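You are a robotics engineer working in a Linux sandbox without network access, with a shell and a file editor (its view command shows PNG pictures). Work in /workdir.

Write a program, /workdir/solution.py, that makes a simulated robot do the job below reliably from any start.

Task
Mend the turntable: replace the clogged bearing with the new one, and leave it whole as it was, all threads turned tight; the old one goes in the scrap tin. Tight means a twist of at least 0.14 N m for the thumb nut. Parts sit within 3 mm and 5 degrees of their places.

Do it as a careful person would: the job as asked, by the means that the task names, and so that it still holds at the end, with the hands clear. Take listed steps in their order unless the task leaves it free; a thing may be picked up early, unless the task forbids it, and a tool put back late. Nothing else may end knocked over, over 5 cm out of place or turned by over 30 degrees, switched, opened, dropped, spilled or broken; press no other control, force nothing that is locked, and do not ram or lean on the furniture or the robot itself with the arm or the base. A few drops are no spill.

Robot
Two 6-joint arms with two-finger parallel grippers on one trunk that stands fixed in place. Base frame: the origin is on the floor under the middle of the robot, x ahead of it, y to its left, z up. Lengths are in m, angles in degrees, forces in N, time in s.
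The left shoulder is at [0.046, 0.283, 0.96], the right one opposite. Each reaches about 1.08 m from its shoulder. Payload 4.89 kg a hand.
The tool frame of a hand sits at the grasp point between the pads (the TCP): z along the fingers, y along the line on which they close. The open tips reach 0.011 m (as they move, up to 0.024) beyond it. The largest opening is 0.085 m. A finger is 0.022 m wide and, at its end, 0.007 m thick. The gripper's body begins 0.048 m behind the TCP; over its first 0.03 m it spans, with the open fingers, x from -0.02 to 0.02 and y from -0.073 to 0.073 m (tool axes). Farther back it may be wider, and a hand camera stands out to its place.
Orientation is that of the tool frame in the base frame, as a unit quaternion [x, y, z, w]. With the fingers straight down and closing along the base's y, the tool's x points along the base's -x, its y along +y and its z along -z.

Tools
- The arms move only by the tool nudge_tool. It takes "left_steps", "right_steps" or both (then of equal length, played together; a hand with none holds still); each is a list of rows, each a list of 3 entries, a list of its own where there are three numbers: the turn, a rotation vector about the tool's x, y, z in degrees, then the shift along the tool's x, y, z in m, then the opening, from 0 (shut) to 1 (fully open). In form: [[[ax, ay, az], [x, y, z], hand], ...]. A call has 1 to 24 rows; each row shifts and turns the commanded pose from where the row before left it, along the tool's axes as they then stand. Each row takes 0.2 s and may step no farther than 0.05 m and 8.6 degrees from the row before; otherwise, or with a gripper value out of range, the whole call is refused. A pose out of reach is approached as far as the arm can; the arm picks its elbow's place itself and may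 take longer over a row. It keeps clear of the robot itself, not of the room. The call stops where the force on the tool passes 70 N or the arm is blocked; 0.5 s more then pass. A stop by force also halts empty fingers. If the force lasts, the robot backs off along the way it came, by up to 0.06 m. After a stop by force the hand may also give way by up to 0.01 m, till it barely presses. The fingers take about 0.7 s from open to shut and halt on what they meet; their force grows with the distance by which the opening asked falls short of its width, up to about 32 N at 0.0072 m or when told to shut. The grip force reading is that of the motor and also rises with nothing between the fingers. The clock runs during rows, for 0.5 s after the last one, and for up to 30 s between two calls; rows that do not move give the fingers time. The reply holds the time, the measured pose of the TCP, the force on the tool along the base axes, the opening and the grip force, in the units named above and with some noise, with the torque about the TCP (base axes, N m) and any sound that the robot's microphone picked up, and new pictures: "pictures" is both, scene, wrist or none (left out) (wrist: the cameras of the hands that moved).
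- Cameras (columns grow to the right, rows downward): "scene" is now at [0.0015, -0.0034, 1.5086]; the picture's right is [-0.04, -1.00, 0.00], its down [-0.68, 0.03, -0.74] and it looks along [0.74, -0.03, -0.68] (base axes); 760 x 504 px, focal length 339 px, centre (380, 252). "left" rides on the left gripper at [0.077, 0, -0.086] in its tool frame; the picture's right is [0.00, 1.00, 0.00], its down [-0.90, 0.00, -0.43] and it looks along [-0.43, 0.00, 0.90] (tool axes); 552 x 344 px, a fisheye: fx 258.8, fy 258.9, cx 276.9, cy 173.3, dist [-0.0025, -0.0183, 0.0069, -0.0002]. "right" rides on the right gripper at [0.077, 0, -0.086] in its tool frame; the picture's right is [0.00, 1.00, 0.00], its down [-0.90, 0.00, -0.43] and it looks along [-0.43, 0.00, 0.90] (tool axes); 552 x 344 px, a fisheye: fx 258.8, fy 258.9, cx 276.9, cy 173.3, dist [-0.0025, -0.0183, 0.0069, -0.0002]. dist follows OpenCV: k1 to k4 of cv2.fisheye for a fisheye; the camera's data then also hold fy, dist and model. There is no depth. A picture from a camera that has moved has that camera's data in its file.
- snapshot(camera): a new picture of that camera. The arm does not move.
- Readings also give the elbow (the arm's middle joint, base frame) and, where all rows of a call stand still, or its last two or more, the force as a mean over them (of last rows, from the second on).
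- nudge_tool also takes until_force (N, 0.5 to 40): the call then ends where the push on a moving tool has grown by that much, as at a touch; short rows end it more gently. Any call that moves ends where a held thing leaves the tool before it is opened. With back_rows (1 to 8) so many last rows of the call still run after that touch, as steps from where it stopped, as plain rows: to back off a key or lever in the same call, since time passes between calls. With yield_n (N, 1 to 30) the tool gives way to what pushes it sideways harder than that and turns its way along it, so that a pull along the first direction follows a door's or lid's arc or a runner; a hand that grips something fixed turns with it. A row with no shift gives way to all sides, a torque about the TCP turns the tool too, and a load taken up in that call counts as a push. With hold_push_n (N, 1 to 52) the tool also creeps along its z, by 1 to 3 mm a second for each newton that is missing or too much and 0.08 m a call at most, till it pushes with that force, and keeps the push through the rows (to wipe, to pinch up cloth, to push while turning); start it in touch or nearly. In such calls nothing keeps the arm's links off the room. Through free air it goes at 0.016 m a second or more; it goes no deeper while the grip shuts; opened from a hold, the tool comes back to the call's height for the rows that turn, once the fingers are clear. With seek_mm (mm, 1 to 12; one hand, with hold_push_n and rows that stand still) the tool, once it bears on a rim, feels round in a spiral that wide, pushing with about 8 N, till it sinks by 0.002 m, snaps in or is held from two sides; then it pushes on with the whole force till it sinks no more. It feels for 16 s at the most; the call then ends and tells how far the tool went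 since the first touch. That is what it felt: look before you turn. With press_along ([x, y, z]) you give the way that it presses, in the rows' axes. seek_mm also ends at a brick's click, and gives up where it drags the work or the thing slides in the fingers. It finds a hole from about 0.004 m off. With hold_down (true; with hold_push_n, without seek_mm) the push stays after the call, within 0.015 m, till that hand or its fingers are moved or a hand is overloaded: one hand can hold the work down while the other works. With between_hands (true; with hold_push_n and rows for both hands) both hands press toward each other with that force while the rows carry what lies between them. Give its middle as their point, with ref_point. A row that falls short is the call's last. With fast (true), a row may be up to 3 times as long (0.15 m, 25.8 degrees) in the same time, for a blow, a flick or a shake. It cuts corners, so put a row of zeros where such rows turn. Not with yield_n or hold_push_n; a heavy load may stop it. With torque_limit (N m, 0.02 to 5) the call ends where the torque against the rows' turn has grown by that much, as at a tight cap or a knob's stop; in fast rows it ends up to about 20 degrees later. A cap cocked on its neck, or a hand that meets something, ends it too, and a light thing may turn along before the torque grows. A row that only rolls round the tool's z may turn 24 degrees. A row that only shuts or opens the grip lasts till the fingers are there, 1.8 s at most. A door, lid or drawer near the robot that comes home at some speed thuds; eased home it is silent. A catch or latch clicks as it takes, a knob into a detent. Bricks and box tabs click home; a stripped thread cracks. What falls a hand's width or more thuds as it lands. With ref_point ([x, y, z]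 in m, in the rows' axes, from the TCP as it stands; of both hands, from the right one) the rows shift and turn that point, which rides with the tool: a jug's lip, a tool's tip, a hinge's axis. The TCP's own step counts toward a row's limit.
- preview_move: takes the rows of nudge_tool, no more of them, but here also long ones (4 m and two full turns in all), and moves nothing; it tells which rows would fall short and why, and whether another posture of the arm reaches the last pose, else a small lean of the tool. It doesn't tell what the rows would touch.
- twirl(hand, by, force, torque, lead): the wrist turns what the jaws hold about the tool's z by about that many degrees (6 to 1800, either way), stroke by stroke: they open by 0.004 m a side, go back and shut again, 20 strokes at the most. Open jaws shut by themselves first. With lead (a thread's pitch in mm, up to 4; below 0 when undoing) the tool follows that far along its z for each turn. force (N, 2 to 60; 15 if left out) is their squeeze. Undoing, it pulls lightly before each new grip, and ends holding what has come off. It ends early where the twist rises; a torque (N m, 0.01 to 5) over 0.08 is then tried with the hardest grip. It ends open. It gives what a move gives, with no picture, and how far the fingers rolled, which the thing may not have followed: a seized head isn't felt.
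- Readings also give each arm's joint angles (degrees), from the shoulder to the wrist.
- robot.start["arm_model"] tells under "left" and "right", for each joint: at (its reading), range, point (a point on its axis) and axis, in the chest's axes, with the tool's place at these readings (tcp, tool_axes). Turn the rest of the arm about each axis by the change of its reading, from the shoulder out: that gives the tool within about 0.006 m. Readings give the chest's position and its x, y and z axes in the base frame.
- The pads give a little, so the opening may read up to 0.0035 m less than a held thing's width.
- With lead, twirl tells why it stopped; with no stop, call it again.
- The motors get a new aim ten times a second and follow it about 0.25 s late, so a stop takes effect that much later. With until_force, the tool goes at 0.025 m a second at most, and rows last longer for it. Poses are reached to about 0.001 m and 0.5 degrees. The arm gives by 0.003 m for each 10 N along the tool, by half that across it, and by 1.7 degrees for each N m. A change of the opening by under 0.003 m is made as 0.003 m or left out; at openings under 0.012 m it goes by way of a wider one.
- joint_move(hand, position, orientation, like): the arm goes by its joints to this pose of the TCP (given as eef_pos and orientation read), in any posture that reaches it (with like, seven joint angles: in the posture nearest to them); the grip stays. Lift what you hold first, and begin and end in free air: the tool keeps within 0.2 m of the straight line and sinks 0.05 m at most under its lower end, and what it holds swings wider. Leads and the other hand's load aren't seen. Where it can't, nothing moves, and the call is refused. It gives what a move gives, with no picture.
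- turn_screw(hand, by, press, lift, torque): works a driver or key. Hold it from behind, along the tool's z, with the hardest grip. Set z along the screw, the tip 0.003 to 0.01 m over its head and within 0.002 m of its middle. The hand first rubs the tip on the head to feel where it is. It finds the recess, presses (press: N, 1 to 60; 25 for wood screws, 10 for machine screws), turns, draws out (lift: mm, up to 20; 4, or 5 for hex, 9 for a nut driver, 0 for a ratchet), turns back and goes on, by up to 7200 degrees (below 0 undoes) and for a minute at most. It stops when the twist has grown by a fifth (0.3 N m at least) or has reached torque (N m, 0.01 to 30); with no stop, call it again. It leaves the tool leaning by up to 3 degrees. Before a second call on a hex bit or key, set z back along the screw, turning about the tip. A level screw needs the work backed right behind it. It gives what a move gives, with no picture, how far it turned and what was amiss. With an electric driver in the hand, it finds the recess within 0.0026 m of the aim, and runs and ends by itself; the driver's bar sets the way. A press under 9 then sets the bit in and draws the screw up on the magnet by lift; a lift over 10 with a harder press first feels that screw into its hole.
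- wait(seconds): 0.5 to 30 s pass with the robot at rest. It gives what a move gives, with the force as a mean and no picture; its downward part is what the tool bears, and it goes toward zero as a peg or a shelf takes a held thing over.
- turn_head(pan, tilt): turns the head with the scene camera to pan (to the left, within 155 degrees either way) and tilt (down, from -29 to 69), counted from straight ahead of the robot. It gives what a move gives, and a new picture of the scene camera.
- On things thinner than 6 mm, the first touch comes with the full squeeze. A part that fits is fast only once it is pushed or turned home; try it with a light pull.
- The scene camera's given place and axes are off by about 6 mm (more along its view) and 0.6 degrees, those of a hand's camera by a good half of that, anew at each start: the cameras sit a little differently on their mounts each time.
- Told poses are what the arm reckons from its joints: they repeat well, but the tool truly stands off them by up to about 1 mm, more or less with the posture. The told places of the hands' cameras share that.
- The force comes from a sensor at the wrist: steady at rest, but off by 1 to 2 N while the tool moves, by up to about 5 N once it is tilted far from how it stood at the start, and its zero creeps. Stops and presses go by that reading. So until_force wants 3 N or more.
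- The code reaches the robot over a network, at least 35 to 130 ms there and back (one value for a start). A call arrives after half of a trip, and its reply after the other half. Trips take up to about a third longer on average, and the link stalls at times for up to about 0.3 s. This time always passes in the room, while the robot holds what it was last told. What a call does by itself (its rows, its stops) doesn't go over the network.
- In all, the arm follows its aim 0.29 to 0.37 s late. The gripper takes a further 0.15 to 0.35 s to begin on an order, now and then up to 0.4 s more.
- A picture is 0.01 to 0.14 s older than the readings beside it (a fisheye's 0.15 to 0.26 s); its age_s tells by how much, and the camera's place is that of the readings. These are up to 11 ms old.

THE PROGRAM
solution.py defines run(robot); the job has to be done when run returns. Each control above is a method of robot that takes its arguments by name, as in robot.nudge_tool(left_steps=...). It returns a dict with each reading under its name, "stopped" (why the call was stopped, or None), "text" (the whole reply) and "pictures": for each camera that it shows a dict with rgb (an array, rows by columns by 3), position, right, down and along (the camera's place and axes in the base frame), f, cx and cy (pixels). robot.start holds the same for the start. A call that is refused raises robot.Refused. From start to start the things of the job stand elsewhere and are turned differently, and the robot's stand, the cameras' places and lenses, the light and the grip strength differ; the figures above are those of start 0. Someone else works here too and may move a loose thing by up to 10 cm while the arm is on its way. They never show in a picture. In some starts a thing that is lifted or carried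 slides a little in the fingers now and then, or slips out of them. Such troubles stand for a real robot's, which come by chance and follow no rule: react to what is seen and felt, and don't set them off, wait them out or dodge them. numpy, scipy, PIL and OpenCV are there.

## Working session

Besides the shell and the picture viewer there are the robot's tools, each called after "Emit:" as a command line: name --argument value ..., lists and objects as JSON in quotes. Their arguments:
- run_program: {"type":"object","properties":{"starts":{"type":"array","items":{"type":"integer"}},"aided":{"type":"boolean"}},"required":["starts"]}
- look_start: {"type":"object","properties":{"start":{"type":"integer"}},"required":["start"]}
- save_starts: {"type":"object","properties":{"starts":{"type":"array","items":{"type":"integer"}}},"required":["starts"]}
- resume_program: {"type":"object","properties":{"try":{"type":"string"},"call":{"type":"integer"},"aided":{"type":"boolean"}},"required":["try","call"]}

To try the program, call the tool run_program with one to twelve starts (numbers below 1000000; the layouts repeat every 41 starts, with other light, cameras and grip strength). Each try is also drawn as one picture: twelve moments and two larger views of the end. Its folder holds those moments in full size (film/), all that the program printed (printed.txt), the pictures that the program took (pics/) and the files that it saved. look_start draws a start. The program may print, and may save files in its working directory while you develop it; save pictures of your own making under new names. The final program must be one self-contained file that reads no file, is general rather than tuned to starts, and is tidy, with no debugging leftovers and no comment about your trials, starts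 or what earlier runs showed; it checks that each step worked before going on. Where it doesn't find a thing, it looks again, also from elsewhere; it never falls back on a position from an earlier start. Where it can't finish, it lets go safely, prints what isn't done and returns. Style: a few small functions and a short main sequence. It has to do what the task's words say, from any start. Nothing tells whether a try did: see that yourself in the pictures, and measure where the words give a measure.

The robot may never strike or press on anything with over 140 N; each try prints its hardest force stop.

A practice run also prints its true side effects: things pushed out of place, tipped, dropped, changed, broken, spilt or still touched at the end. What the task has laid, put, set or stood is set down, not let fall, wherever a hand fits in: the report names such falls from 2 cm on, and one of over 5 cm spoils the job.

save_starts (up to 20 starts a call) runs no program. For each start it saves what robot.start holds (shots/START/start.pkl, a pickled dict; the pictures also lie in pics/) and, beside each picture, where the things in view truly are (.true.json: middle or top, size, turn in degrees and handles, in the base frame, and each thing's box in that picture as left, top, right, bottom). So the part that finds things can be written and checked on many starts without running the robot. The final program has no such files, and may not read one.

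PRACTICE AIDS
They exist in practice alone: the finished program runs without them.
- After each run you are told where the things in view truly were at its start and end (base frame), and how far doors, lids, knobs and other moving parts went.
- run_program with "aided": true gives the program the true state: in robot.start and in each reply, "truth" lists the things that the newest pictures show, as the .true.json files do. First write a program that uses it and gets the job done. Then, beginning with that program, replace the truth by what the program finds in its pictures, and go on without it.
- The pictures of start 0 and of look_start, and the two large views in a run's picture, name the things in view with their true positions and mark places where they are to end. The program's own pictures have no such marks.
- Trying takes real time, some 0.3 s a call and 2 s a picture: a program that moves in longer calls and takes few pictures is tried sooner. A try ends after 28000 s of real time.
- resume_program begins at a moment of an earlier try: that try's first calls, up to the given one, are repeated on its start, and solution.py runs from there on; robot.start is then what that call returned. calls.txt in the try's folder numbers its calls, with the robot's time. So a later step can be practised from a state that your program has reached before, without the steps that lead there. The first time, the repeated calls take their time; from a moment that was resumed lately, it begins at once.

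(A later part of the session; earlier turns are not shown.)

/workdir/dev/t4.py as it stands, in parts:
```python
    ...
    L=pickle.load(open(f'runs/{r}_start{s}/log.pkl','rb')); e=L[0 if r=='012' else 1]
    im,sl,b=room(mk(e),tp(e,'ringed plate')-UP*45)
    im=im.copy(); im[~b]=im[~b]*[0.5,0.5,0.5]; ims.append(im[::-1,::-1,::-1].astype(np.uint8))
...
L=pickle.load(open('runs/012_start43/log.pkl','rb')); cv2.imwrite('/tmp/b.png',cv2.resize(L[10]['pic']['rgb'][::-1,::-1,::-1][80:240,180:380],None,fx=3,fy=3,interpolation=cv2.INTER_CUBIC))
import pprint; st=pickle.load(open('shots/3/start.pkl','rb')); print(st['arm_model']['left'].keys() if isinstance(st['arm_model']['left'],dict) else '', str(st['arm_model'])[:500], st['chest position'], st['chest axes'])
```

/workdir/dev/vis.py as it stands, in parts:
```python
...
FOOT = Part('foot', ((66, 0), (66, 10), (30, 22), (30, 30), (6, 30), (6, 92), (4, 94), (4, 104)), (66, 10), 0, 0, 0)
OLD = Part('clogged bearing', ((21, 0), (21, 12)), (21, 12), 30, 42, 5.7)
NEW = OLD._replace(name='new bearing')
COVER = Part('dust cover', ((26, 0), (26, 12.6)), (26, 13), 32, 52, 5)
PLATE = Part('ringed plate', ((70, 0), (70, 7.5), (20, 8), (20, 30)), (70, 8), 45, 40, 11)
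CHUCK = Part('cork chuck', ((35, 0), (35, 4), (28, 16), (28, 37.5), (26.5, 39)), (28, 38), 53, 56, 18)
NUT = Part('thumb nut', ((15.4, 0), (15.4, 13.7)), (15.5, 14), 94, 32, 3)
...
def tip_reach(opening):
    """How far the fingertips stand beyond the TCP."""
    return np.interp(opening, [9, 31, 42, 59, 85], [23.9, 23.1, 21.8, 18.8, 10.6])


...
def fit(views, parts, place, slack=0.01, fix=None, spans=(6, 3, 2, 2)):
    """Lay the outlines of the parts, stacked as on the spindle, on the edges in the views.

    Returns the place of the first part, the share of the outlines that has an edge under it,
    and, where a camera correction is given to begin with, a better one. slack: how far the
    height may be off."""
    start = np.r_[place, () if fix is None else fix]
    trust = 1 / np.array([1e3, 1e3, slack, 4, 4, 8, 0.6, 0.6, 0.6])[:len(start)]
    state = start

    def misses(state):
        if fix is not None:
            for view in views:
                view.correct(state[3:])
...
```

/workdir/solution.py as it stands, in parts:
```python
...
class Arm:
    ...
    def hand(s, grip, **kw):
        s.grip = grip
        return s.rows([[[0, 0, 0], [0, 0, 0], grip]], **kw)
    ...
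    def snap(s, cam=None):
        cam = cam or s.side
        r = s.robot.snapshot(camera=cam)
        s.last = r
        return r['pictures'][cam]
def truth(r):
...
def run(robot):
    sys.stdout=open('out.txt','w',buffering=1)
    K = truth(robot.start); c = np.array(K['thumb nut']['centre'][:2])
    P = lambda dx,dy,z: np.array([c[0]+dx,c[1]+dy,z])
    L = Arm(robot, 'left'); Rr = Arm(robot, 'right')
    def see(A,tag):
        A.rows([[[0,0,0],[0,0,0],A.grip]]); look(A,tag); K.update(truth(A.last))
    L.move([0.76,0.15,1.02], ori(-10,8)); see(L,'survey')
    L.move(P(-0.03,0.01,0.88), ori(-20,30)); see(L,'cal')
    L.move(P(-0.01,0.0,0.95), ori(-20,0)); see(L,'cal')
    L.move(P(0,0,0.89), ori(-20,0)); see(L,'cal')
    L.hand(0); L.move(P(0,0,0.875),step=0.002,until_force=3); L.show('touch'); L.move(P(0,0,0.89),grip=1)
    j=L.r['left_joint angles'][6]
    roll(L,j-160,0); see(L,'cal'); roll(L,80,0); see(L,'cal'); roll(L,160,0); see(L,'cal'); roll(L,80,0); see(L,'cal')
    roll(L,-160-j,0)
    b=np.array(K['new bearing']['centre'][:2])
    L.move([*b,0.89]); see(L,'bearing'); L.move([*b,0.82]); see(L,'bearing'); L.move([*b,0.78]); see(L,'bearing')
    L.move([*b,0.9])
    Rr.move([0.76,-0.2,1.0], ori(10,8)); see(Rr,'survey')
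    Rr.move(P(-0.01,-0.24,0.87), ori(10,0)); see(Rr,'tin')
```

View /tmp/a.png

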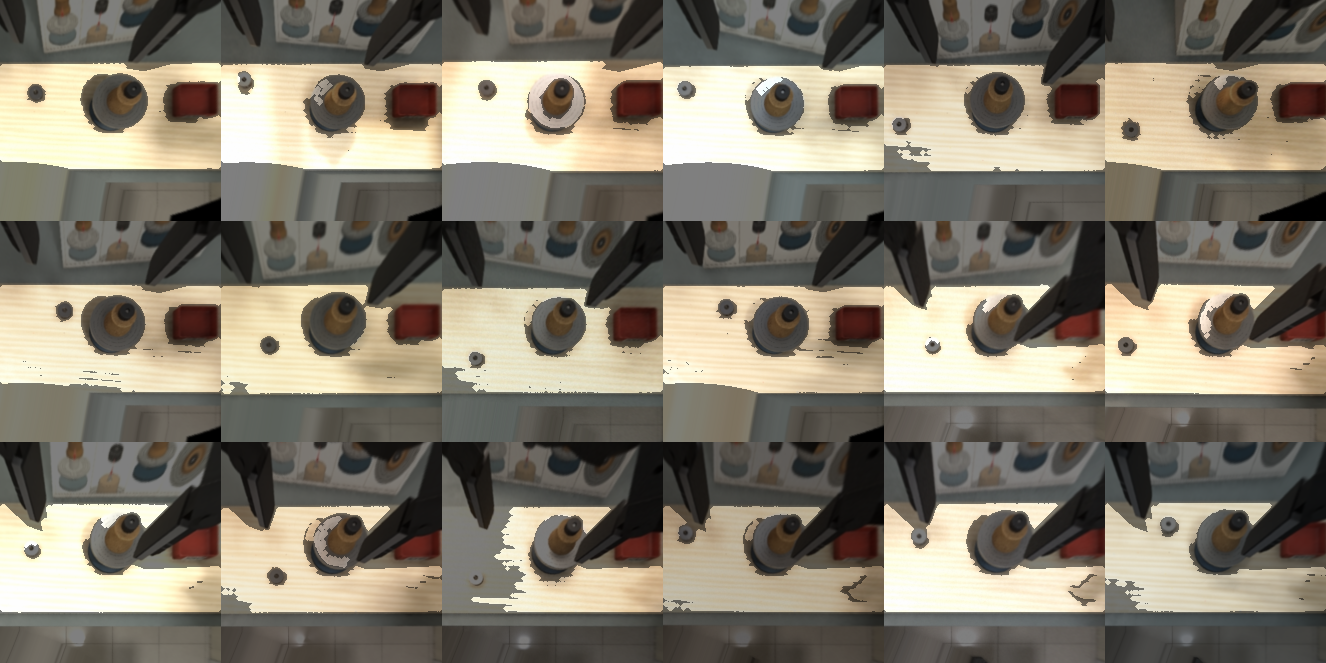

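View /tmp/b.png

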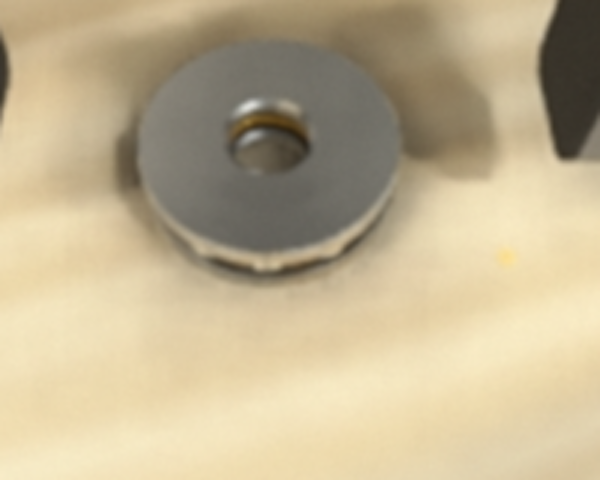

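```bash
cd /workdir; cat > dev/final.py <<'E'
"""Mend the turntable: take it apart, scrap the clogged bearing, build it up with the new one.

Lengths are in mm and angles in degrees, in the robot's base frame. The place of a part is
the middle of its underside.
"""
from collections import namedtuple

import cv2
import numpy as np
from numpy.linalg import norm
from scipy import ndimage
from scipy.optimize import least_squares
from scipy.signal import fftconvolve
from scipy.spatial.transform import Rotation

# Every part is round. profile: (radius, height) corners of its outside, from the bottom up.
# face: the rim that is searched for. seat: height of its underside on the spindle.
# width: what the fingers take. tips: height of the fingertips. tint: range of green / red.
Part = namedtuple('Part', 'name profile face seat width tips tint')
GREY = (0.865, 1.12)
FOOT = Part('foot', ((66, 0), (66, 10), (30, 22), (30, 30), (6, 30), (6, 92), (4, 94), (4, 104)),
            (66, 10), 0, 0, 0, (1.0, 2.0))
OLD = Part('clogged bearing', ((20.8, 11.5), (20.8, 12)), (21, 12), 30, 42, 5.7, (0.6, 0.865))
NEW = OLD._replace(name='new bearing', tint=GREY)
COVER = Part('dust cover', ((26, 0), (26, 12.6)), (26, 13), 32, 52, 5, (0.6, 0.97))
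PLATE = Part('ringed plate', ((70, 0), (70, 7.5), (20, 8), (20, 30)), (70, 8), 45, 40, 11, (0.8, 1.12))
CHUCK = Part('cork chuck', ((35, 0), (35, 4), (28, 16), (28, 37.5), (26.5, 39)), (28, 38), 53, 56, 18, (0.6, 1.0))
NUT = Part('thumb nut', ((15.4, 0), (15.4, 13.7)), (15.5, 14), 94, 32, 3, (0.8, 1.12))
PLATE_RINGS = (41.4, 50.5, 60.5)
STUD_TOP, THREAD_PITCH = 104, 1.25
TIN_RADIUS, TIN_FLOOR, TIN_RIM = 72, 4, 24
TIGHT = 0.22        # N m: a good margin over the 0.14 asked for
WORK_HEIGHT = 750   # about; measured on the turntable
REACH = 895         # from the shoulder, with the fingers straight down
OPEN = 85
STROKE = 300
TRIES = 6
MM = 0.001
UP = np.array([0, 0, 1.0])


class Trouble(Exception):
    """A step did not work out."""


def apart(a, b):
    """Distance as seen from above."""
    return norm((a - b)[..., :2], axis=-1)


def radius(part):
    return part.profile[0][0]


def tip_reach(opening):
    """How far the fingertips stand beyond the TCP."""
    return np.interp(opening, [9, 31, 42, 59, 85], [23.9, 23.1, 21.8, 18.8, 10.6])


# Seeing

class View:
    """A hand camera's picture. fix corrects the camera's told place by a shift and a turn."""

    def __init__(self, picture, fix, tcp, turn, opening):
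        self.picture, self.tcp, self.turn, self.opening = picture, tcp, turn.as_matrix(), opening
        self.image = cv2.GaussianBlur(picture['rgb'].astype(np.float32), (0, 0), 0.7)
        self.correct(fix)

    def correct(self, fix):
        axes = np.column_stack([self.picture[k] for k in ('right', 'down', 'along')])
        self.eye = np.divide(self.picture['position'], MM) + axes @ fix[:3]
        self.axes = axes @ Rotation.from_rotvec(fix[3:], degrees=True).as_matrix()

    def pixels(self, points):
        lens, local = self.picture, (points - self.eye) @ self.axes
        aside = norm(local[..., :2], axis=-1) + 1e-9
        angle = np.arctan2(aside, local[..., 2])
        bent = angle * np.polyval([*lens['dist'][::-1], 1], angle ** 2) / aside
        return local[..., :2] * bent[..., None] * [lens['f'], lens['fy']] + [lens['cx'], lens['cy']]

    def sample(self, pixels):
        return cv2.remap(self.image, pixels.astype(np.float32), None, cv2.INTER_LINEAR,
                         borderMode=cv2.BORDER_REPLICATE)

    def shows(self, points):
        """Which points lie in the picture and not behind the camera's own hand."""
        half = np.array(self.image.shape[1::-1]) / 2
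        off = self.pixels(points) - half
        clear = (np.abs(off) < half - 4).all(-1) & (norm(off, axis=-1) < 0.96 * half[0])
        eye, ends = (self.eye - self.tcp) @ self.turn, (points - self.tcp) @ self.turn
        for x in (12, 0, -12):
            share = (eye[0] - x) / np.maximum(eye[0] - ends[..., 0], 1e-6)
            _, y, z = np.moveaxis(eye + share[..., None] * (ends - eye), -1, 0)
            out = np.abs(y) - self.opening / 2
            finger = (-1.5 < out) & (out < 25 - z) & (z < tip_reach(self.opening) + 2)
            clear &= ~((share < 1.05) & (finger | (z < -42)))
        return clear

    def plan(self, middle, half, step):
        """A square of the level plane through middle: its points, their colours, which are seen."""
        line = np.arange(-half, half + step, step)
        points = middle + np.stack(np.meshgrid(line, line, [0], indexing='ij'), -1)[:, :, 0]
        return points, self.sample(self.pixels(points)), self.shows(points)


def circle(size, height, count=48):
    angle = np.linspace(0, 2 * np.pi, count, endpoint=False)
    return np.column_stack([size * np.cos(angle), size * np.sin(angle), np.full(count, height)])


def outline(part, eye):
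    """Points on the part's outline as seen from eye, and which of them are on a drawn ring."""
    corners = np.array([(0, part.profile[0][1]), *part.profile, (0, part.profile[-1][1])], float)
    rims = []
    for before, corner, after in zip(corners, corners[1:], corners[2:]):
        normals = np.array([corner - before, after - corner])[:, ::-1] * [1, -1]
        if np.linalg.det(normals) > 0 and corner[0] > 10:
            rim = circle(*corner, int(np.clip(3.5 * corner[0], 48, 160)))
            sight = np.column_stack([rim[:, :2] @ eye[:2] / corner[0], np.full(len(rim), eye[2])]) - corner
            rims.append(rim[(sight @ normals.T).prod(1) < 0])
    rings = [circle(size, part.face[1], 100) for size in PLATE_RINGS if part is PLATE]
    points = np.vstack(rims + rings)
    return points, np.arange(len(points)) >= sum(map(len, rims))


def hidden(points, eye, solids):
    """Which points lie behind one of the solids, given as {part: place}."""
    rays = points[:, None] + (eye - points)[:, None] * np.geomspace(0.005, 0.7, 48)[:, None]
    behind = np.zeros(len(points), bool)
    for part, place in solids.items():
        sizes, heights = np.transpose(part.profile)
        size = np.interp(rays[..., 2] - place[2], heights + 1e-6 * np.arange(len(heights)), sizes, 0, 0)
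        behind |= (apart(rays, place) < size - 0.2).any(1)
    return behind


def edges(view, points, axis, ring, span):
    """The best edge within span pixels across an outline at each point: pixel, normal, weight."""
    pixels = view.pixels(points)
    along = view.pixels(points + 1e-3 * np.cross(UP, points - axis)) - pixels
    normal = along[:, ::-1] * [1, -1] / norm(along, axis=1, keepdims=True)
    steps = np.arange(-span - 1.5, span + 1.6, 0.5)
    seen = view.sample(pixels[:, None] + normal[:, None] * steps[:, None])
    rise = norm(seen[:, 4:] - seen[:, :-4], axis=2)
    dip = 2 * np.maximum((seen[:, 4:] + seen[:, :-4] - 2 * seen[:, 2:-2]).mean(2), 0)
    strength, steps = np.where(ring[:, None], dip, rise), steps[3:-3]
    left, middle, right = strength[:, :-2], strength[:, 1:-1], strength[:, 2:]
    peaks = middle * (middle >= np.maximum(left, right))
    best = np.arange(len(points)), (peaks * np.exp(-0.5 * (steps / span) ** 2)).argmax(1)
    bend = np.minimum(left - 2 * middle + right, -1e-6)[best]
    offset = steps[best[1]] + 0.25 * np.clip((left - right)[best] / bend, -1, 1)
    return pixels + normal * offset[:, None], normal, np.clip((peaks[best] - 5) / 25, 0, 1)


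def fit(views, parts, place, others={}, slack=0.01, fix=(), spans=(5, 3, 2, 2)):
    """Lay the outlines of the parts, stacked as on the spindle, on the edges in the views.

    The height may be off by about slack. Given a fix, the camera's place is fitted too.
    Returns the first part's place, the share of the outlines that has an edge, and the fix.
    """
    state = start = np.r_[place, fix]
    trust = 1 / np.array([1e3, 1e3, slack, 4, 4, 8, 0.6, 0.6, 0.6])[:len(start)]

    def misses(state):
        for view in views if len(fix) else ():
            view.correct(state[3:])
        return np.concatenate([((view.pixels(state[:3] + points) - pixels) * normal).sum(1)
                               for view, points, pixels, normal, _ in found])

    for span in spans:
        found, stack = [], {part: state[:3] + UP * (part.seat - parts[0].seat) for part in parts}
        for view in views:
            for part, base in stack.items():
                points, ring = outline(part, view.eye - base)
                points = points + base
                keep = view.shows(points) & ~hidden(points, view.eye, {**others, **stack}) & ~(ring & (span > 4))
                if keep.any():
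                    found.append((view, points[keep] - state[:3], *edges(view, points[keep], base, ring[keep], span)))
        weight = np.concatenate([entry[-1] for entry in found] + [[]])
        if len(weight) < 20:
            return place, 0, fix
        state = least_squares(lambda s: np.r_[misses(s) * weight, (s - start) * trust], state,
                              loss='cauchy', f_scale=span / 5).x
    return state[:3], np.mean((np.abs(misses(state)) < 1) * np.minimum(2 * weight, 1)), state[3:]


def round_spots(view, part, middle, half, step=1.5):
    """Places within half of middle where the picture shows a rim like the part's, best first."""
    size, height = part.face
    points, image, shown = view.plan(middle + UP * height, half + size + 6, step)
    down, across = np.gradient(cv2.GaussianBlur(image, (0, 0), 0.8), axis=(0, 1))
    slope = down + 1j * across
    direction = (slope ** 2).sum(2) / ((np.abs(slope) ** 2).sum(2) + 60) * shown
    line = np.arange(-int(size / step) - 3, int(size / step) + 4) * step
    spoke = line[:, None] + 1j * line
    ring = np.exp(-0.5 * ((np.abs(spoke) - size) / step) ** 2)
    votes = fftconvolve(direction, ring * np.exp(-2j * np.angle(spoke)) / ring.sum(), 'same').real
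    peaks = (votes == ndimage.maximum_filter(votes, 7)) & (votes > 0.12) & (apart(points, middle) < half)
    return points[peaks][np.argsort(-votes[peaks])] - UP * height


def has_tint(view, part, place):
    size, height = part.face
    ring = place + np.vstack([circle(share * size, height) for share in (0.65, 0.85)])
    red, green, _ = np.median(view.sample(view.pixels(ring)[None])[0], axis=0)
    return part.tint[0] * red < green < part.tint[1] * red


def see_board(view, foot):
    """Points of the board that the turntable stands on, and how far each is from its edge."""
    step = 4
    points, image, shown = view.plan(foot, 400, step)
    warmth = 1 - image[..., 2] / image[..., 0].clip(1)
    slope = norm(np.gradient(image, axis=(0, 1)), axis=(0, 3)) / image.mean(2).clip(1)
    near = shown & (np.abs(apart(points, foot) - 125) < 15)
    wood = shown & (slope < 0.12) & ((warmth > 0.3 * np.median(warmth[near])) | (image[..., 1] > 250))
    patches = ndimage.label(ndimage.binary_opening(wood, iterations=2))[0]
    board = patches == np.bincount(patches[near], weights=patches[near] > 0).argmax()
    board = cv2.fillConvexPoly(np.zeros(board.shape, np.uint8), cv2.convexHull(cv2.findNonZero(board * np.uint8(1))), 1)
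    return points[board > 0], step * ndimage.distance_transform_edt(np.pad(board, 1))[1:-1, 1:-1][board > 0]


def see_tin(view, middle, half):
    """The middle of the red tin's floor, or None."""
    step = 2
    points, image, shown = view.plan(middle + UP * TIN_RIM / 2, half, step)
    red = shown & (image[..., 0] > 1.5 * image[..., 1:].max(2)) & (image[..., 0] > 50)
    patches, count = ndimage.label(red)
    for label in 1 + np.argsort(-np.bincount(patches.ravel())[1:])[:3]:
        centre, sides, _ = cv2.minAreaRect(points[patches == label][:, :2].astype(np.float32))
        if 75 < min(sides) < 125 and 95 < max(sides) < 145:
            return np.array([*centre, middle[2] + TIN_FLOOR])
    return None


# Moving

class Arm:
    """One arm, its camera's fix, and the part that it holds."""

    def __init__(self, robot, side):
        start = robot.start
        self.robot, self.side, self.fix = robot, side, np.zeros(6)
        base = np.dot(start['arm_model'][side]['point'][0], start['chest axes'])
        self.shoulder = (start['chest position'] + base) / MM
        self.opening, self.held, self.hold = OPEN, None, None
        self.read(start)

    def read(self, reply):
        self.tcp = np.divide(reply[f'{self.side}_eef_pos'], MM)
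        self.turn = Rotation.from_quat(reply[f'{self.side}_orientation'])
        self.width = reply[f'{self.side}_gripper_width'] / MM
        self.twist = reply[f'{self.side}_torque'][2]

    @property
    def load(self):
        """The place of the held part."""
        return self.tcp + self.turn.apply(self.hold)

    def distance(self, point):
        return apart(point, self.shoulder)

    def facing(self, point, yaw=0, lean=0):
        """Fingers down and the camera toward the shoulder, then turned and leaned forward."""
        x, y, _ = point - self.shoulder
        return Rotation.from_euler('ZY', [np.degrees(np.arctan2(y, x)) + yaw, 180 - lean], degrees=True)

    def short_of(self, point, gap=0):
        """The point, drawn toward the shoulder till it is in reach, and then by gap more."""
        back = (self.shoulder - point) * [1, 1, 0] / self.distance(point)
        return point + back * (gap + max(0, self.distance(point) - REACH))

    def play(self, rows, **stops):
        """Run rows of (turn, shift). Tells whether one of the stops asked for ended them."""
        for first in range(0, len(rows), 24):
            steps = [[np.multiply(turn, 1.0).tolist(), np.multiply(shift, MM).tolist(), self.opening / OPEN]
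                     for turn, shift in rows[first:first + 24]]
            reply = self.robot.nudge_tool(**{f'{self.side}_steps': steps}, **stops)
            self.read(reply)
            stopped = reply['stopped']
            if self.held and (self.width < self.held.width - 8 or 'left the tool' in str(stopped)):
                part, self.held = self.held, None
                raise Trouble(f'the {part.name} slipped out of the fingers')
            if stopped and not stops:
                raise Trouble(f'the {self.side} arm was stopped')
            if stopped:
                return True
        return False

    def move(self, target, turn=None, step=35, **stops):
        """Go straight to a pose, by at most step in a row."""
        shift = target - self.tcp
        swing = np.zeros(3) if turn is None else (self.turn.inv() * turn).as_rotvec(degrees=True)
        count = int(max(norm(shift) / step, norm(swing) / 8)) + 1
        turns = [self.turn * Rotation.from_rotvec(swing * row / count, degrees=True) for row in range(count)]
        rows = [(swing / count, each.inv().apply(shift / count)) for each in turns]
        return self.play(rows + ([] if stops else [STILL]), **stops)

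    def settle(self, target):
        """Take out what friction leaves of a sideways move."""
        for _ in range(3):
            if apart(target, self.tcp) > 0.3:
                self.move(target)

    def roll(self, angle, sink=0, **stops):
        """Turn about the fingers' axis, clockwise as seen from above, going down by sink."""
        count = int(abs(angle) / 23.5) + 1
        return self.play([(UP * angle / count, UP * sink / count)] * count, **stops)

    def spread(self, opening):
        self.held, self.opening = None, min(opening, OPEN)
        self.play([STILL])

    def grip(self, part, place):
        self.spread(0)
        if abs(self.width - part.width) > 4:
            raise Trouble(f'the fingers did not close on the {part.name}')
        self.held, self.hold = part, self.turn.inv().apply(place - self.tcp) * [1, 0, 1]

    def look(self):
        self.play([STILL])
        picture = self.robot.snapshot(camera=self.side)['pictures'][self.side]
        return View(picture, self.fix, self.tcp, self.turn, self.width)

    def seen_hold(self):
        """Where the camera sees the held part, along the tool's axes."""
        place = fit([self.look()], [self.held], self.load)[0]
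        return self.turn.inv().apply(place - self.tcp)


STILL = (np.zeros(3), np.zeros(3))


# The job

class Job:
    """What is known of the workplace, and the steps of the repair."""

    def __init__(self, robot):
        self.arms = [Arm(robot, 'left'), Arm(robot, 'right')]
        self.places = {}
        self.main = self.busy = self.arms[0]
        self.board = self.margins = self.tin = None

    @property
    def foot(self):
        return self.places[FOOT]

    def seat(self, part):
        return self.foot + UP * part.seat

    def on_spindle(self, part):
        return part in self.places and apart(self.places[part], self.foot) < 5

    def nearest(self, point):
        return min(self.arms, key=lambda arm: arm.distance(point))

    def footprints(self, but):
        """(place, radius) of all that is in a part's way."""
        things = [(place, radius(part)) for part, place in self.places.items() if part is not but]
        return things + ([] if self.tin is None else [(self.tin, TIN_RADIUS)])

    # Getting about

    def rise(self, arm):
        """Go up till the fingers and what they hold pass over the turntable."""
        level = self.foot[2] if FOOT in self.places else WORK_HEIGHT
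        hang = arm.tcp[2] - arm.load[2] + 13 * (arm.held is PLATE) if arm.held else 28
        short = level + STUD_TOP + 8 + hang - arm.tcp[2]
        if short > 1:
            arm.move(arm.tcp + UP * short, step=15)

    def rest(self, arm):
        self.rise(arm)
        point = arm.shoulder + [520, 0, 80]
        arm.move(point, arm.facing(point))

    def travel(self, arm, target, turn):
        """Go over everything to the point above target, with the other arm out of the way."""
        if arm is not self.busy:
            self.rest(self.busy)
            self.busy = arm
        self.rise(arm)
        arm.move(np.r_[target[:2], max(target[2], min(arm.tcp[2], WORK_HEIGHT + 175))], turn)

    def overviews(self, first):
        """Pictures of the work top from one place after another."""
        for arm in sorted(self.arms, key=lambda arm: arm is not first):
            for ahead, inward in ((690, 0.65), (640, 0.1), (640, 0.9)):
                point = np.array([arm.shoulder[0] + ahead, arm.shoulder[1] * (1 - inward), WORK_HEIGHT + 270])
                self.travel(arm, point, arm.facing(point, lean=8))
                arm.spread(OPEN)
                yield arm.look()

    # Finding things

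    def survey(self):
        """Find the turntable, tune both hand cameras on it, and find the board and the new bearing."""
        for arm in self.arms:
            self.rest(arm)
        top = [PLATE, CHUCK, NUT]
        for view in self.overviews(self.arms[0]):
            spots = round_spots(view, PLATE, view.tcp * [1, 1, 0] + UP * (WORK_HEIGHT + PLATE.seat), 350)
            fits = [fit([view], top, spot, slack=10) for spot in spots[:3]]
            place, score, _ = max(fits, key=lambda each: each[1], default=(None, 0, None))
            if score > 0.45:
                break
        else:
            raise Trouble('the turntable was not found')
        self.places = {part: place + UP * (part.seat - PLATE.seat) for part in (FOOT, OLD, COVER, *top)}
        surveyor = self.busy
        self.main = min(self.arms, key=lambda arm: max(arm.distance(place), REACH))
        for arm in sorted(self.arms, key=lambda arm: arm is self.main):
            self.calibrate(arm)
        view.correct(surveyor.fix)
        self.board, self.margins = see_board(view, self.foot)
        self.tin = see_tin(view, self.foot, 400)
        self.places[NEW] = self.spot(view, NEW, self.foot, 420)
        if self.places[NEW] is None:
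            self.search(NEW)

    def calibrate(self, arm):
        """Find how the arm's camera truly sits, from pictures of the turntable from all sides."""
        over, views = arm.short_of(self.foot), []
        for gap, height, lean in ((30, 145, 30), (20, 200, 0), (0, 150, 0)):
            self.travel(arm, arm.short_of(self.foot, gap) + UP * height, arm.facing(over, lean=lean))
            arm.move(arm.short_of(self.foot, gap) + UP * height)
            views.append(arm.look())
        for angle in (-150, 75, 150, 75):
            arm.roll(angle)
            views.append(arm.look())
        arm.roll(-150)
        place, score, arm.fix = fit(views, [PLATE, CHUCK, NUT], self.seat(PLATE), slack=20, fix=arm.fix,
                                    spans=(16, 10, 6, 3, 2, 2))
        if score < 0.5:
            raise Trouble(f'the {arm.side} camera does not make out the turntable')
        self.shift_turntable(place - self.seat(PLATE))

    def shift_turntable(self, shift):
        self.places.update({part: place + shift for part, place in self.places.items() if self.on_spindle(part)})

    def spot(self, view, part, middle, half):
        """The part's place in a picture, on the level of middle and within half of it, or None."""
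        others = {each: place for each, place in self.places.items() if each is not part}
        best, needed = None, 0.6
        for guess in [middle, *[spot for spot in round_spots(view, part, middle, half) if self.is_open(spot, part)][:6]]:
            place, score, _ = fit([view], [part], guess, others)
            if score > needed and apart(place, middle) < half and self.is_open(place, part) and has_tint(view, part, place):
                best, needed = place, score + 0.03
        return best

    def is_open(self, place, part):
        """Whether the part could be at this place."""
        if norm(place - self.seat(part)) < 4:
            return True
        within = apart(self.board, place).min() < 6 or self.nearest(place).distance(place) < REACH
        return within and all(apart(place, where) > radius(each) for each, where in self.places.items() if each is not part)

    def search(self, part):
        """Look for a part that is not where it was thought to be."""
        self.places.pop(part, None)
        for view in self.overviews(self.main):
            for middle, half in ((self.seat(part), 4), (self.foot, 450), (self.foot - UP * 10, 450)):
                place = self.spot(view, part, middle, half)
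                if place is not None:
                    self.places[part] = place
                    return
        raise Trouble(f'the {part.name} was not found')

    def inspect(self):
        """Look at the turntable from above, and note where it stands."""
        arm = self.main
        self.travel(arm, self.foot, arm.facing(self.foot))
        view = arm.look()
        stack = [part for part in (FOOT, PLATE, CHUCK) if self.on_spindle(part)]
        place, score, _ = fit([view], stack, self.foot, spans=(12, 6, 3, 2, 2))
        if score > 0.5 and (PLATE not in stack or apart(place, self.foot) > 2):
            self.shift_turntable(place - self.foot)
        return view

    def is_seated(self, view, part):
        return self.spot(view, part, self.seat(part), 3) is not None

    def free_spot(self, part, arms):
        """A place on the board with room for the part and the fingers, in reach of the arms."""
        away = apart(self.board, self.foot)
        lacks = [130 - away, radius(part) + 8 - self.margins]
        lacks += [arm.distance(self.board) - REACH + 15 for arm in arms]
        lacks += [size + radius(part) + 35 - apart(self.board, place) for place, size in self.footprints(part)]
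        cost = away + 0.6 * arms[0].distance(self.board) + 30 * np.maximum(lacks, 0).sum(0)
        return self.board[cost.argmin()]

    def free_turn(self, arm, part, place):
        """The hand's turn that leaves the fingers and the camera room round a part."""
        if self.on_spindle(part):
            return arm.facing(place)
        if arm.distance(place) > REACH:
            return arm.facing(place, lean=min(35, (arm.distance(place) - REACH + 15) / 3.4))
        things = [thing for thing in self.footprints(part) if apart(thing[0], place) > 30]
        side = part.width / 2 + 20

        def room(yaw):
            points = place + arm.facing(place, yaw).apply([[0, side, 0], [0, -side, 0], [77, 0, 0]])
            gaps = [apart(points[:2], where).min() - size for where, size in things]
            return min(25, *gaps, apart(points[2], self.foot) - 50) - abs(yaw) / 30

        return arm.facing(place, max(range(-120, 121, 15), key=room))

    # Handling parts

    def reach_round(self, arm, part):
        """Bring the open fingers round a part, looking again on the way. Tells whether it is there."""
        place = self.places[part]
        turn = self.free_turn(arm, part, place)
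        fingers = turn.apply(UP)
        offset = UP * (part.tips + 11 * norm(fingers[:2])) - fingers * tip_reach(part.width)
        self.travel(arm, place + offset, turn)
        arm.spread(part.width + 22)
        for height, leeway in ((55, 15), (0, 5)):
            if arm.move(place + offset + UP * height, turn, step=5, until_force=8):
                return False
            seen = self.spot(arm.look(), part, place, leeway)
            if seen is None:
                return False
            place = self.places[part] = seen
        arm.settle(place + offset)
        return True

    def pick(self, arm, part):
        """Grip a part wherever it is, free it and lift it. Returns how it sat in the fingers."""
        if part not in self.places:
            self.search(part)
        if arm.distance(self.places[part]) > REACH + 100 and not self.on_spindle(part):
            raise Trouble(f'the {part.name} is out of reach')
        if not self.reach_round(arm, part):
            del self.places[part]
            raise Trouble(f'the {part.name} is no longer in its place')
        arm.grip(part, self.places[part])
        if part is NUT and self.on_spindle(NUT):
            self.unscrew(arm)
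        del self.places[part]
        seen = arm.seen_hold()
        arm.move(arm.tcp + UP * 6, step=0.3)  # slowly, so that greasy parts under it stay behind
        self.rise(arm)
        return seen

    def carry(self, arm, place):
        """Bring the held part over a place."""
        (x, y, _), (u, v, _) = place - arm.shoulder, arm.load - arm.shoulder
        turn = Rotation.from_rotvec(UP * (np.arctan2(y, x) - np.arctan2(v, u))) * arm.turn
        self.travel(arm, place - turn.apply(arm.hold), turn)

    def lower(self, arm, place, force, step=4):
        """Lower the held part toward a place. Returns how high above it the part came to rest."""
        if not arm.move(place - arm.turn.apply(arm.hold) - UP * 14, step=step, until_force=force):
            raise Trouble(f'the {arm.held.name} met nothing to rest on')
        return arm.load[2] - place[2]

    def release(self, arm, place):
        part = arm.held
        arm.spread(part.width + 16)
        self.places[part] = place
        self.rise(arm)

    def put_down(self, arm, place):
        self.carry(arm, place)
        arm.move(place - arm.turn.apply(arm.hold) + UP * 35, step=20)
        if self.lower(arm, place, force=4, step=3) > (20 if arm.held is PLATE else 9):
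            raise Trouble(f'something is in the way of the {arm.held.name}')
        self.release(arm, place)

    def park(self, part, user=None):
        """Set a part down on the board where the arm that needs it next can reach it."""
        if part not in self.places:
            self.search(part)
        place = self.places[part]
        arm = self.main if self.on_spindle(part) or self.main.distance(place) < REACH else self.nearest(place)
        self.pick(arm, part)
        self.put_down(arm, self.free_spot(part, [user or self.main, arm]))

    def fetch(self, arm, part):
        """Pick a part up with this arm, the fingers straight down."""
        if part not in self.places:
            self.search(part)
        if arm.distance(self.places[part]) > REACH and not (arm is self.main and self.on_spindle(part)):
            self.park(part, arm)
        return self.pick(arm, part)

    def mount(self, part):
        """Put a part on the spindle, and see that it sits."""
        arm = self.main
        if not self.on_spindle(part) or part is NUT:
            seen = self.fetch(arm, part)
            self.carry(arm, self.foot)
            if part is NUT:
                self.wind(arm, -STROKE / 2)
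            if norm(arm.seen_hold() - seen) > 1:
                raise Trouble(f'the {part.name} slid in the fingers')
            arm.settle(arm.tcp + (self.foot - arm.load) * [1, 1, 0])
            if part is NUT:
                self.screw_on(arm)
            elif abs(self.lower(arm, self.seat(part), force=5)) > 4:
                raise Trouble(f'the {part.name} did not go down the spindle')
            self.release(arm, self.seat(part))
            self.wind(arm, 0)
        if not self.is_seated(self.inspect(), part):
            del self.places[part]
            raise Trouble(f'the {part.name} is not on its seat')

    def scrap(self, part):
        """Lay a part in the tin, and see that it lies there."""
        if self.tin is None:
            self.tin = next((tin for view in self.overviews(self.arms[1])
                             if (tin := see_tin(view, self.foot, 500)) is not None), None)
        if self.tin is None:
            raise Trouble('the scrap tin was not found')
        arm = self.nearest(self.tin)
        self.fetch(arm, part)
        self.carry(arm, self.tin)
        self.tin = see_tin(arm.look(), self.tin - UP * TIN_FLOOR, 180)
        if self.tin is None:
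            raise Trouble('the scrap tin is no longer in its place')
        self.put_down(arm, self.tin)
        arm.spread(OPEN)
        view = arm.look()
        self.tin, place = see_tin(view, self.tin - UP * TIN_FLOOR, 180), self.spot(view, part, self.tin, 30)
        if self.tin is None or place is None or apart(place, self.tin) > 35:
            raise Trouble(f'the {part.name} is not in the tin')

    # The thumb nut

    def wind(self, arm, angle):
        """Roll the hand to this angle from its usual turn."""
        now = (arm.facing(arm.tcp).inv() * arm.turn).as_rotvec(degrees=True)[2]
        if abs(angle - now) > 5:
            arm.roll(angle - now)

    def regrip(self, arm, angle):
        """Let go of the nut on its thread, roll the hand to angle, and take the nut again."""
        place, offset = np.r_[self.foot[:2], self.places[NUT][2]], UP * arm.hold[2]
        arm.spread(NUT.width + 11)
        self.wind(arm, angle)
        arm.settle(place + offset)
        arm.move(place + offset)
        arm.grip(NUT, place)

    def turn_nut(self, arm, angle, **stops):
        before = arm.tcp[2]
        stopped = arm.roll(angle, THREAD_PITCH * angle / 360, **stops)
        self.places[NUT] = self.places[NUT] + UP * (arm.tcp[2] - before if stopped else -THREAD_PITCH * angle / 360)
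        return stopped

    def is_caught(self, arm):
        """Pull lightly on the nut, to feel whether its thread holds."""
        start = arm.tcp
        caught = arm.move(start + UP * 5, step=1, until_force=4)
        if caught:
            arm.move(start)
        return caught

    def unscrew(self, arm):
        for _ in range(14):
            self.regrip(arm, STROKE / 2)
            self.turn_nut(arm, -STROKE)
            if not self.is_caught(arm):
                self.rise(arm)
                self.wind(arm, 0)
                return
        raise Trouble('the thumb nut does not come off')

    def screw_on(self, arm):
        """Feel for the stud with the held nut, start the thread and run the nut down tight."""
        stud = self.foot + UP * STUD_TOP
        for offset in [np.zeros(3), *circle(1.2, 0, 6)]:
            arm.settle(arm.tcp + (stud + offset - arm.load) * [1, 1, 0])
            if self.lower(arm, stud + offset, force=3, step=2) < -1.5:
                break
            arm.move(arm.tcp + UP * 4)
        else:
            raise Trouble('the thumb nut does not find the stud')
        self.places[NUT] = arm.load
        arm.move(arm.tcp - UP)
        if self.turn_nut(arm, STROKE, torque_limit=0.2) or not self.is_caught(arm):
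            raise Trouble('the thumb nut did not take the thread')
        for _ in range(10):
            self.regrip(arm, -STROKE / 2)
            if self.turn_nut(arm, STROKE, torque_limit=0.2):
                break
        if self.places[NUT][2] > self.seat(NUT)[2] + 2.5:
            raise Trouble('the thumb nut jams on the thread')
        self.tighten(arm)

    def tighten(self, arm):
        self.regrip(arm, -STROKE / 4)
        slack = arm.twist
        for _ in range(60):
            arm.roll(2.5, torque_limit=0.3)
            if arm.twist - slack >= TIGHT:
                return
        raise Trouble('the thumb nut does not come tight')

    # The whole repair

    def make_safe(self):
        """Set down what the busy hand holds, open it and lift it."""
        arm = self.busy
        if arm.held is NUT and self.on_spindle(NUT) and self.is_caught(arm):
            arm.spread(NUT.width + 16)
        elif arm.held:
            self.places.pop(arm.held, None)
            self.put_down(arm, self.free_spot(arm.held, [self.main, arm]))
        elif arm.opening < 1:
            arm.spread(max(arm.width + 16, 50))
        self.rise(arm)
        self.wind(arm, 0)

    def attempt(self, step, *arguments):
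        """Do a step, and try again where it does not work out."""
        for number in range(TRIES):
            try:
                if number:
                    self.make_safe()
                return step(*arguments)
            except Trouble as trouble:
                reason = trouble
                print(f'Trouble: {reason}.')
        raise reason

    def take_apart(self):
        for part in (NUT, CHUCK, PLATE):
            self.attempt(self.park, part)
        if self.is_seated(self.inspect(), COVER):
            self.attempt(self.park, COVER)
        else:  # it clings under the plate, and goes back with it
            del self.places[COVER]
            self.places[PLATE] = self.places[PLATE] + UP * COVER.face[1]

    def build_up(self):
        self.inspect()
        for part in (NEW, COVER, PLATE, CHUCK, NUT):
            if part in self.places:
                self.attempt(self.mount, part)


def run(robot):
    job = Job(robot)
    stages = [('finding the turntable', lambda: job.attempt(job.survey)),
              ('taking the turntable apart', job.take_apart),
              ('scrapping the clogged bearing', lambda: job.attempt(job.scrap, OLD)),
              ('building the turntable up with the new bearing', job.build_up)]
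    try:
        while stages:
            stages[0][1]()
            del stages[0]
        print('The turntable is mended.')
    except (Trouble, robot.Refused) as trouble:
        print(f'Given up: {trouble}. Not done: {", ".join(name for name, _ in stages)}.')
    job.make_safe()
    job.rest(job.busy)
E
cat > dev/hook.py <<'E'


# ---- DEV HOOK
import sys as _sys, pickle as _pk, traceback as _tb
np.set_printoptions(suppress=True, precision=1, linewidth=200)
_S = dict(log=[], depth=0, t=0, truth={}, tag='')
def _true(part):
    t = _S['truth'].get(getattr(part, 'name', '').replace('foot', 'turntable foot'))
    return None if t is None else np.array([*t['centre'][:2], t['foot_top_z'][0]]) * 1e3
def _out(*a): print('%6.1f' % _S['t'], ' ' * _S['depth'], *a, file=_S['f'])
class _Robot:
    def __init__(s, r): s.r = r; s.start = r.start; s.Refused = r.Refused
    def nudge_tool(s, **k):
        r = s.r.nudge_tool(**k); _S['t'] = r['clock']; _S['last'] = r
        extra = [l for l in r['text'].split('\n') if 'heard' in l]
        side = 'left' if 'left_steps' in k else 'right'
        if r['stopped'] or extra: _out('STOP', str(r['stopped'])[11:75], extra, np.array(r[side + '_eef_pos']) * 1e3, 'F', r[side + '_ft_force'], 'T', r[side + '_torque'], 'w', r[side + '_gripper_width'])
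        return r
    def snapshot(s, **k):
        r = s.r.snapshot(**k); _S['truth'] = {t['name']: t for t in r.get('truth', [])}; return r
def _fmt(a): return a.name if isinstance(a, Part) else a.side if isinstance(a, Arm) else 'view' if isinstance(a, View) else a
def _wrap(cls, name, after=None):
    f = getattr(cls, name)
    def g(self, *a, **k):
        if after is None: _out(name, *map(_fmt, a)); _S['tag'] = name + ' ' + ' '.join(x.name for x in a if isinstance(x, Part))
        _S['depth'] += 1
        try: r = f(self, *a, **k)
        except Trouble as e:
            if not getattr(e, 'told', 0): _out('TROUBLE', e); e.told = 1
            raise
        finally: _S['depth'] -= 1
        if after: after(self, r, *a, **k)
        return r
    setattr(cls, name, g)
def _err(p, part):
    t = _true(part); return 'truth ?' if t is None else ('true', t, _S['truth'].get(part.name, {}).get('tilt')) if p is None else ('err', p - t, _S['truth'].get(part.name, {}).get('tilt'))
def _look(a, v):
    _S['log'].append(dict(tag=_S['tag'], side=a.side, pic=v.picture, p=a.tcp / 1e3, q=a.turn.as_quat(), w=a.width / 1e3, truth=_S['truth'], fix=a.fix, t=_S['t'], places={k.name: x for k, x in _S['job'].places.items()}))
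for _n in ('survey', 'search', 'park', 'pick', 'mount', 'scrap', 'put_down', 'make_safe', 'screw_on', 'unscrew', 'tighten', 'inspect'): _wrap(Job, _n)
_wrap(Arm, 'look', _look)
_wrap(Job, 'spot', lambda j, r, v, part, m, h, *a, **k: _out('spot', len(_S['log']) - 1, part.name, h, r, *_err(r, part)))
_wrap(Job, 'calibrate', lambda j, r, a: _out('cal', a.side, a.fix, j.foot, *_err(j.foot, FOOT)))
_wrap(Job, 'inspect', lambda j, r: _out('foot', j.foot, *_err(j.foot, FOOT)))
_wrap(Job, 'lower', lambda j, r, a, p, *x, **k: _out('lowered %.1f' % r, 'off', (a.load - p)[:2]))
_wrap(Job, 'tighten', lambda j, r, a: _out('twist', a.twist))
_wrap(Arm, 'seen_hold', lambda a, r: _out('hold', len(_S['log']) - 1, a.hold, 'seen', r, *_err(a.load, a.held)))
_wrap(Arm, 'grip', lambda a, r, part, p: part is NUT and _S['tag'].startswith(('unscrew', 'screw')) or _out('grip', a.hold, 'w', a.width))
_init = Job.__init__
def _init2(s, r): _init(s, r); _S['job'] = s
Job.__init__ = _init2
_run = run
def run(robot):
    _S['f'] = open('out.txt', 'w', buffering=1)
    try: _run(_Robot(robot))
    except Exception: print(_tb.format_exc()[-700:])
    finally:
        _out('END'); _pk.dump(_S['log'], open('log.pkl', 'wb'))
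E
cat dev/final.py dev/hook.py > solution.py; python3 -c "import solution"; wc dev/final.py
```

```text
  760  4215 34779 dev/final.py
```

Emit:
run_program --starts '[13,17,18,43]' --aided true

```text
start 13: the program ran to its end; ended at 659 s after 422 calls; force stops 0; side effects: none; picture: runs/013_start13/film.png
truly, at the start (base frame, m): new bearing middle [0.862, 0.226, 0.756], turned -73.0 degrees; ringed plate middle [0.815, 0.0, 0.81], turned -90.0 degrees; cork chuck middle [0.815, 0.0, 0.822], turned -90.0 degrees; thumb nut middle [0.815, 0.0, 0.851], turned -90.0 degrees; scrap tin top [0.835, -0.24, 0.754], turned -90.0 degrees
truly, at the end (base frame, m): ringed plate middle [0.816, 0.0, 0.81], turned -90.0 degrees; cork chuck middle [0.815, 0.001, 0.822], turned -90.0 degrees; thumb nut middle [0.815, 0.0, 0.851], turned 156.0 degrees; clogged bearing middle [0.839, -0.239, 0.76], turned -101.0 degrees; scrap tin top [0.835, -0.24, 0.754], turned -90.0 degrees; scrap tin middle [0.835, -0.24, 0.762], turned -90.0 degrees
Trouble: the new bearing is no longer in its place.
Trouble: the cork chuck slid in the fingers.
The turntable is mended.

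start 17: the program ran to its end; ended at 784 s after 482 calls; force stops 0; side effects: none; picture: runs/013_start17/film.png
truly, at the start (base frame, m): new bearing middle [0.821, 0.379, 0.756], turned 83.0 degrees; ringed plate middle [0.865, 0.1, 0.81], turned -90.0 degrees; cork chuck middle [0.865, 0.1, 0.822], turned -90.0 degrees; thumb nut middle [0.865, 0.1, 0.851], turned -90.0 degrees; scrap tin top [0.885, -0.14, 0.754], turned -90.0 degrees; scrap tin middle [0.885, -0.14, 0.762], turned -90.0 degrees
truly, at the end (base frame, m): ringed plate middle [0.865, 0.1, 0.81], turned -90.0 degrees; cork chuck middle [0.865, 0.101, 0.822], turned -90.0 degrees; thumb nut middle [0.865, 0.1, 0.851], turned 149.0 degrees; clogged bearing middle [0.888, -0.138, 0.76], turned -115.0 degrees; scrap tin top [0.885, -0.14, 0.754], turned -90.0 degrees
Trouble: the clogged bearing is no longer in its place.
Trouble: the clogged bearing is no longer in its place.
Trouble: the clogged bearing is no longer in its place.
Trouble: the new bearing is no longer in its place.
The turntable is mended.

start 18: the program ran to its end; ended at 636 s after 397 calls; force stops 0; side effects: none; picture: runs/013_start18/film.png
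truly, at the start (base frame, m): new bearing middle [0.753, 0.206, 0.756], turned 63.0 degrees; ringed plate middle [0.815, -0.05, 0.81], turned -90.0 degrees; cork chuck middle [0.815, -0.05, 0.822], turned -90.0 degrees; thumb nut middle [0.815, -0.05, 0.851], turned -90.0 degrees; scrap tin top [0.835, -0.29, 0.754], turned -90.0 degrees
truly, at the end (base frame, m): ringed plate middle [0.815, -0.05, 0.81], turned -90.0 degrees; cork chuck middle [0.815, -0.05, 0.822], turned -84.0 degrees; thumb nut middle [0.815, -0.05, 0.851], turned 157.0 degrees; clogged bearing middle [0.838, -0.29, 0.76], turned -106.0 degrees; scrap tin top [0.835, -0.29, 0.754], turned -90.0 degrees; scrap tin middle [0.835, -0.29, 0.762], turned -90.0 degrees
The turntable is mended.

start 43: the program ran to its end; ended at 818 s after 495 calls; force stops 0; side effects: none; picture: runs/013_start43/film.png
truly, at the start (base frame, m): new bearing middle [0.824, 0.232, 0.756], turned -21.0 degrees; ringed plate middle [0.865, 0.05, 0.81], turned -90.0 degrees; cork chuck middle [0.865, 0.05, 0.822], turned -90.0 degrees; thumb nut middle [0.865, 0.05, 0.851], turned -90.0 degrees; scrap tin top [0.885, -0.19, 0.754], turned -90.0 degrees
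truly, at the end (base frame, m): ringed plate middle [0.865, 0.05, 0.81], turned -91.0 degrees; cork chuck middle [0.866, 0.05, 0.822], turned -91.0 degrees; thumb nut middle [0.865, 0.05, 0.851], turned 153.0 degrees; clogged bearing middle [0.89, -0.19, 0.76], turned -108.0 degrees; scrap tin top [0.885, -0.19, 0.754], turned -90.0 degrees
Trouble: the ringed plate slid in the fingers.
The turntable is mended.
```

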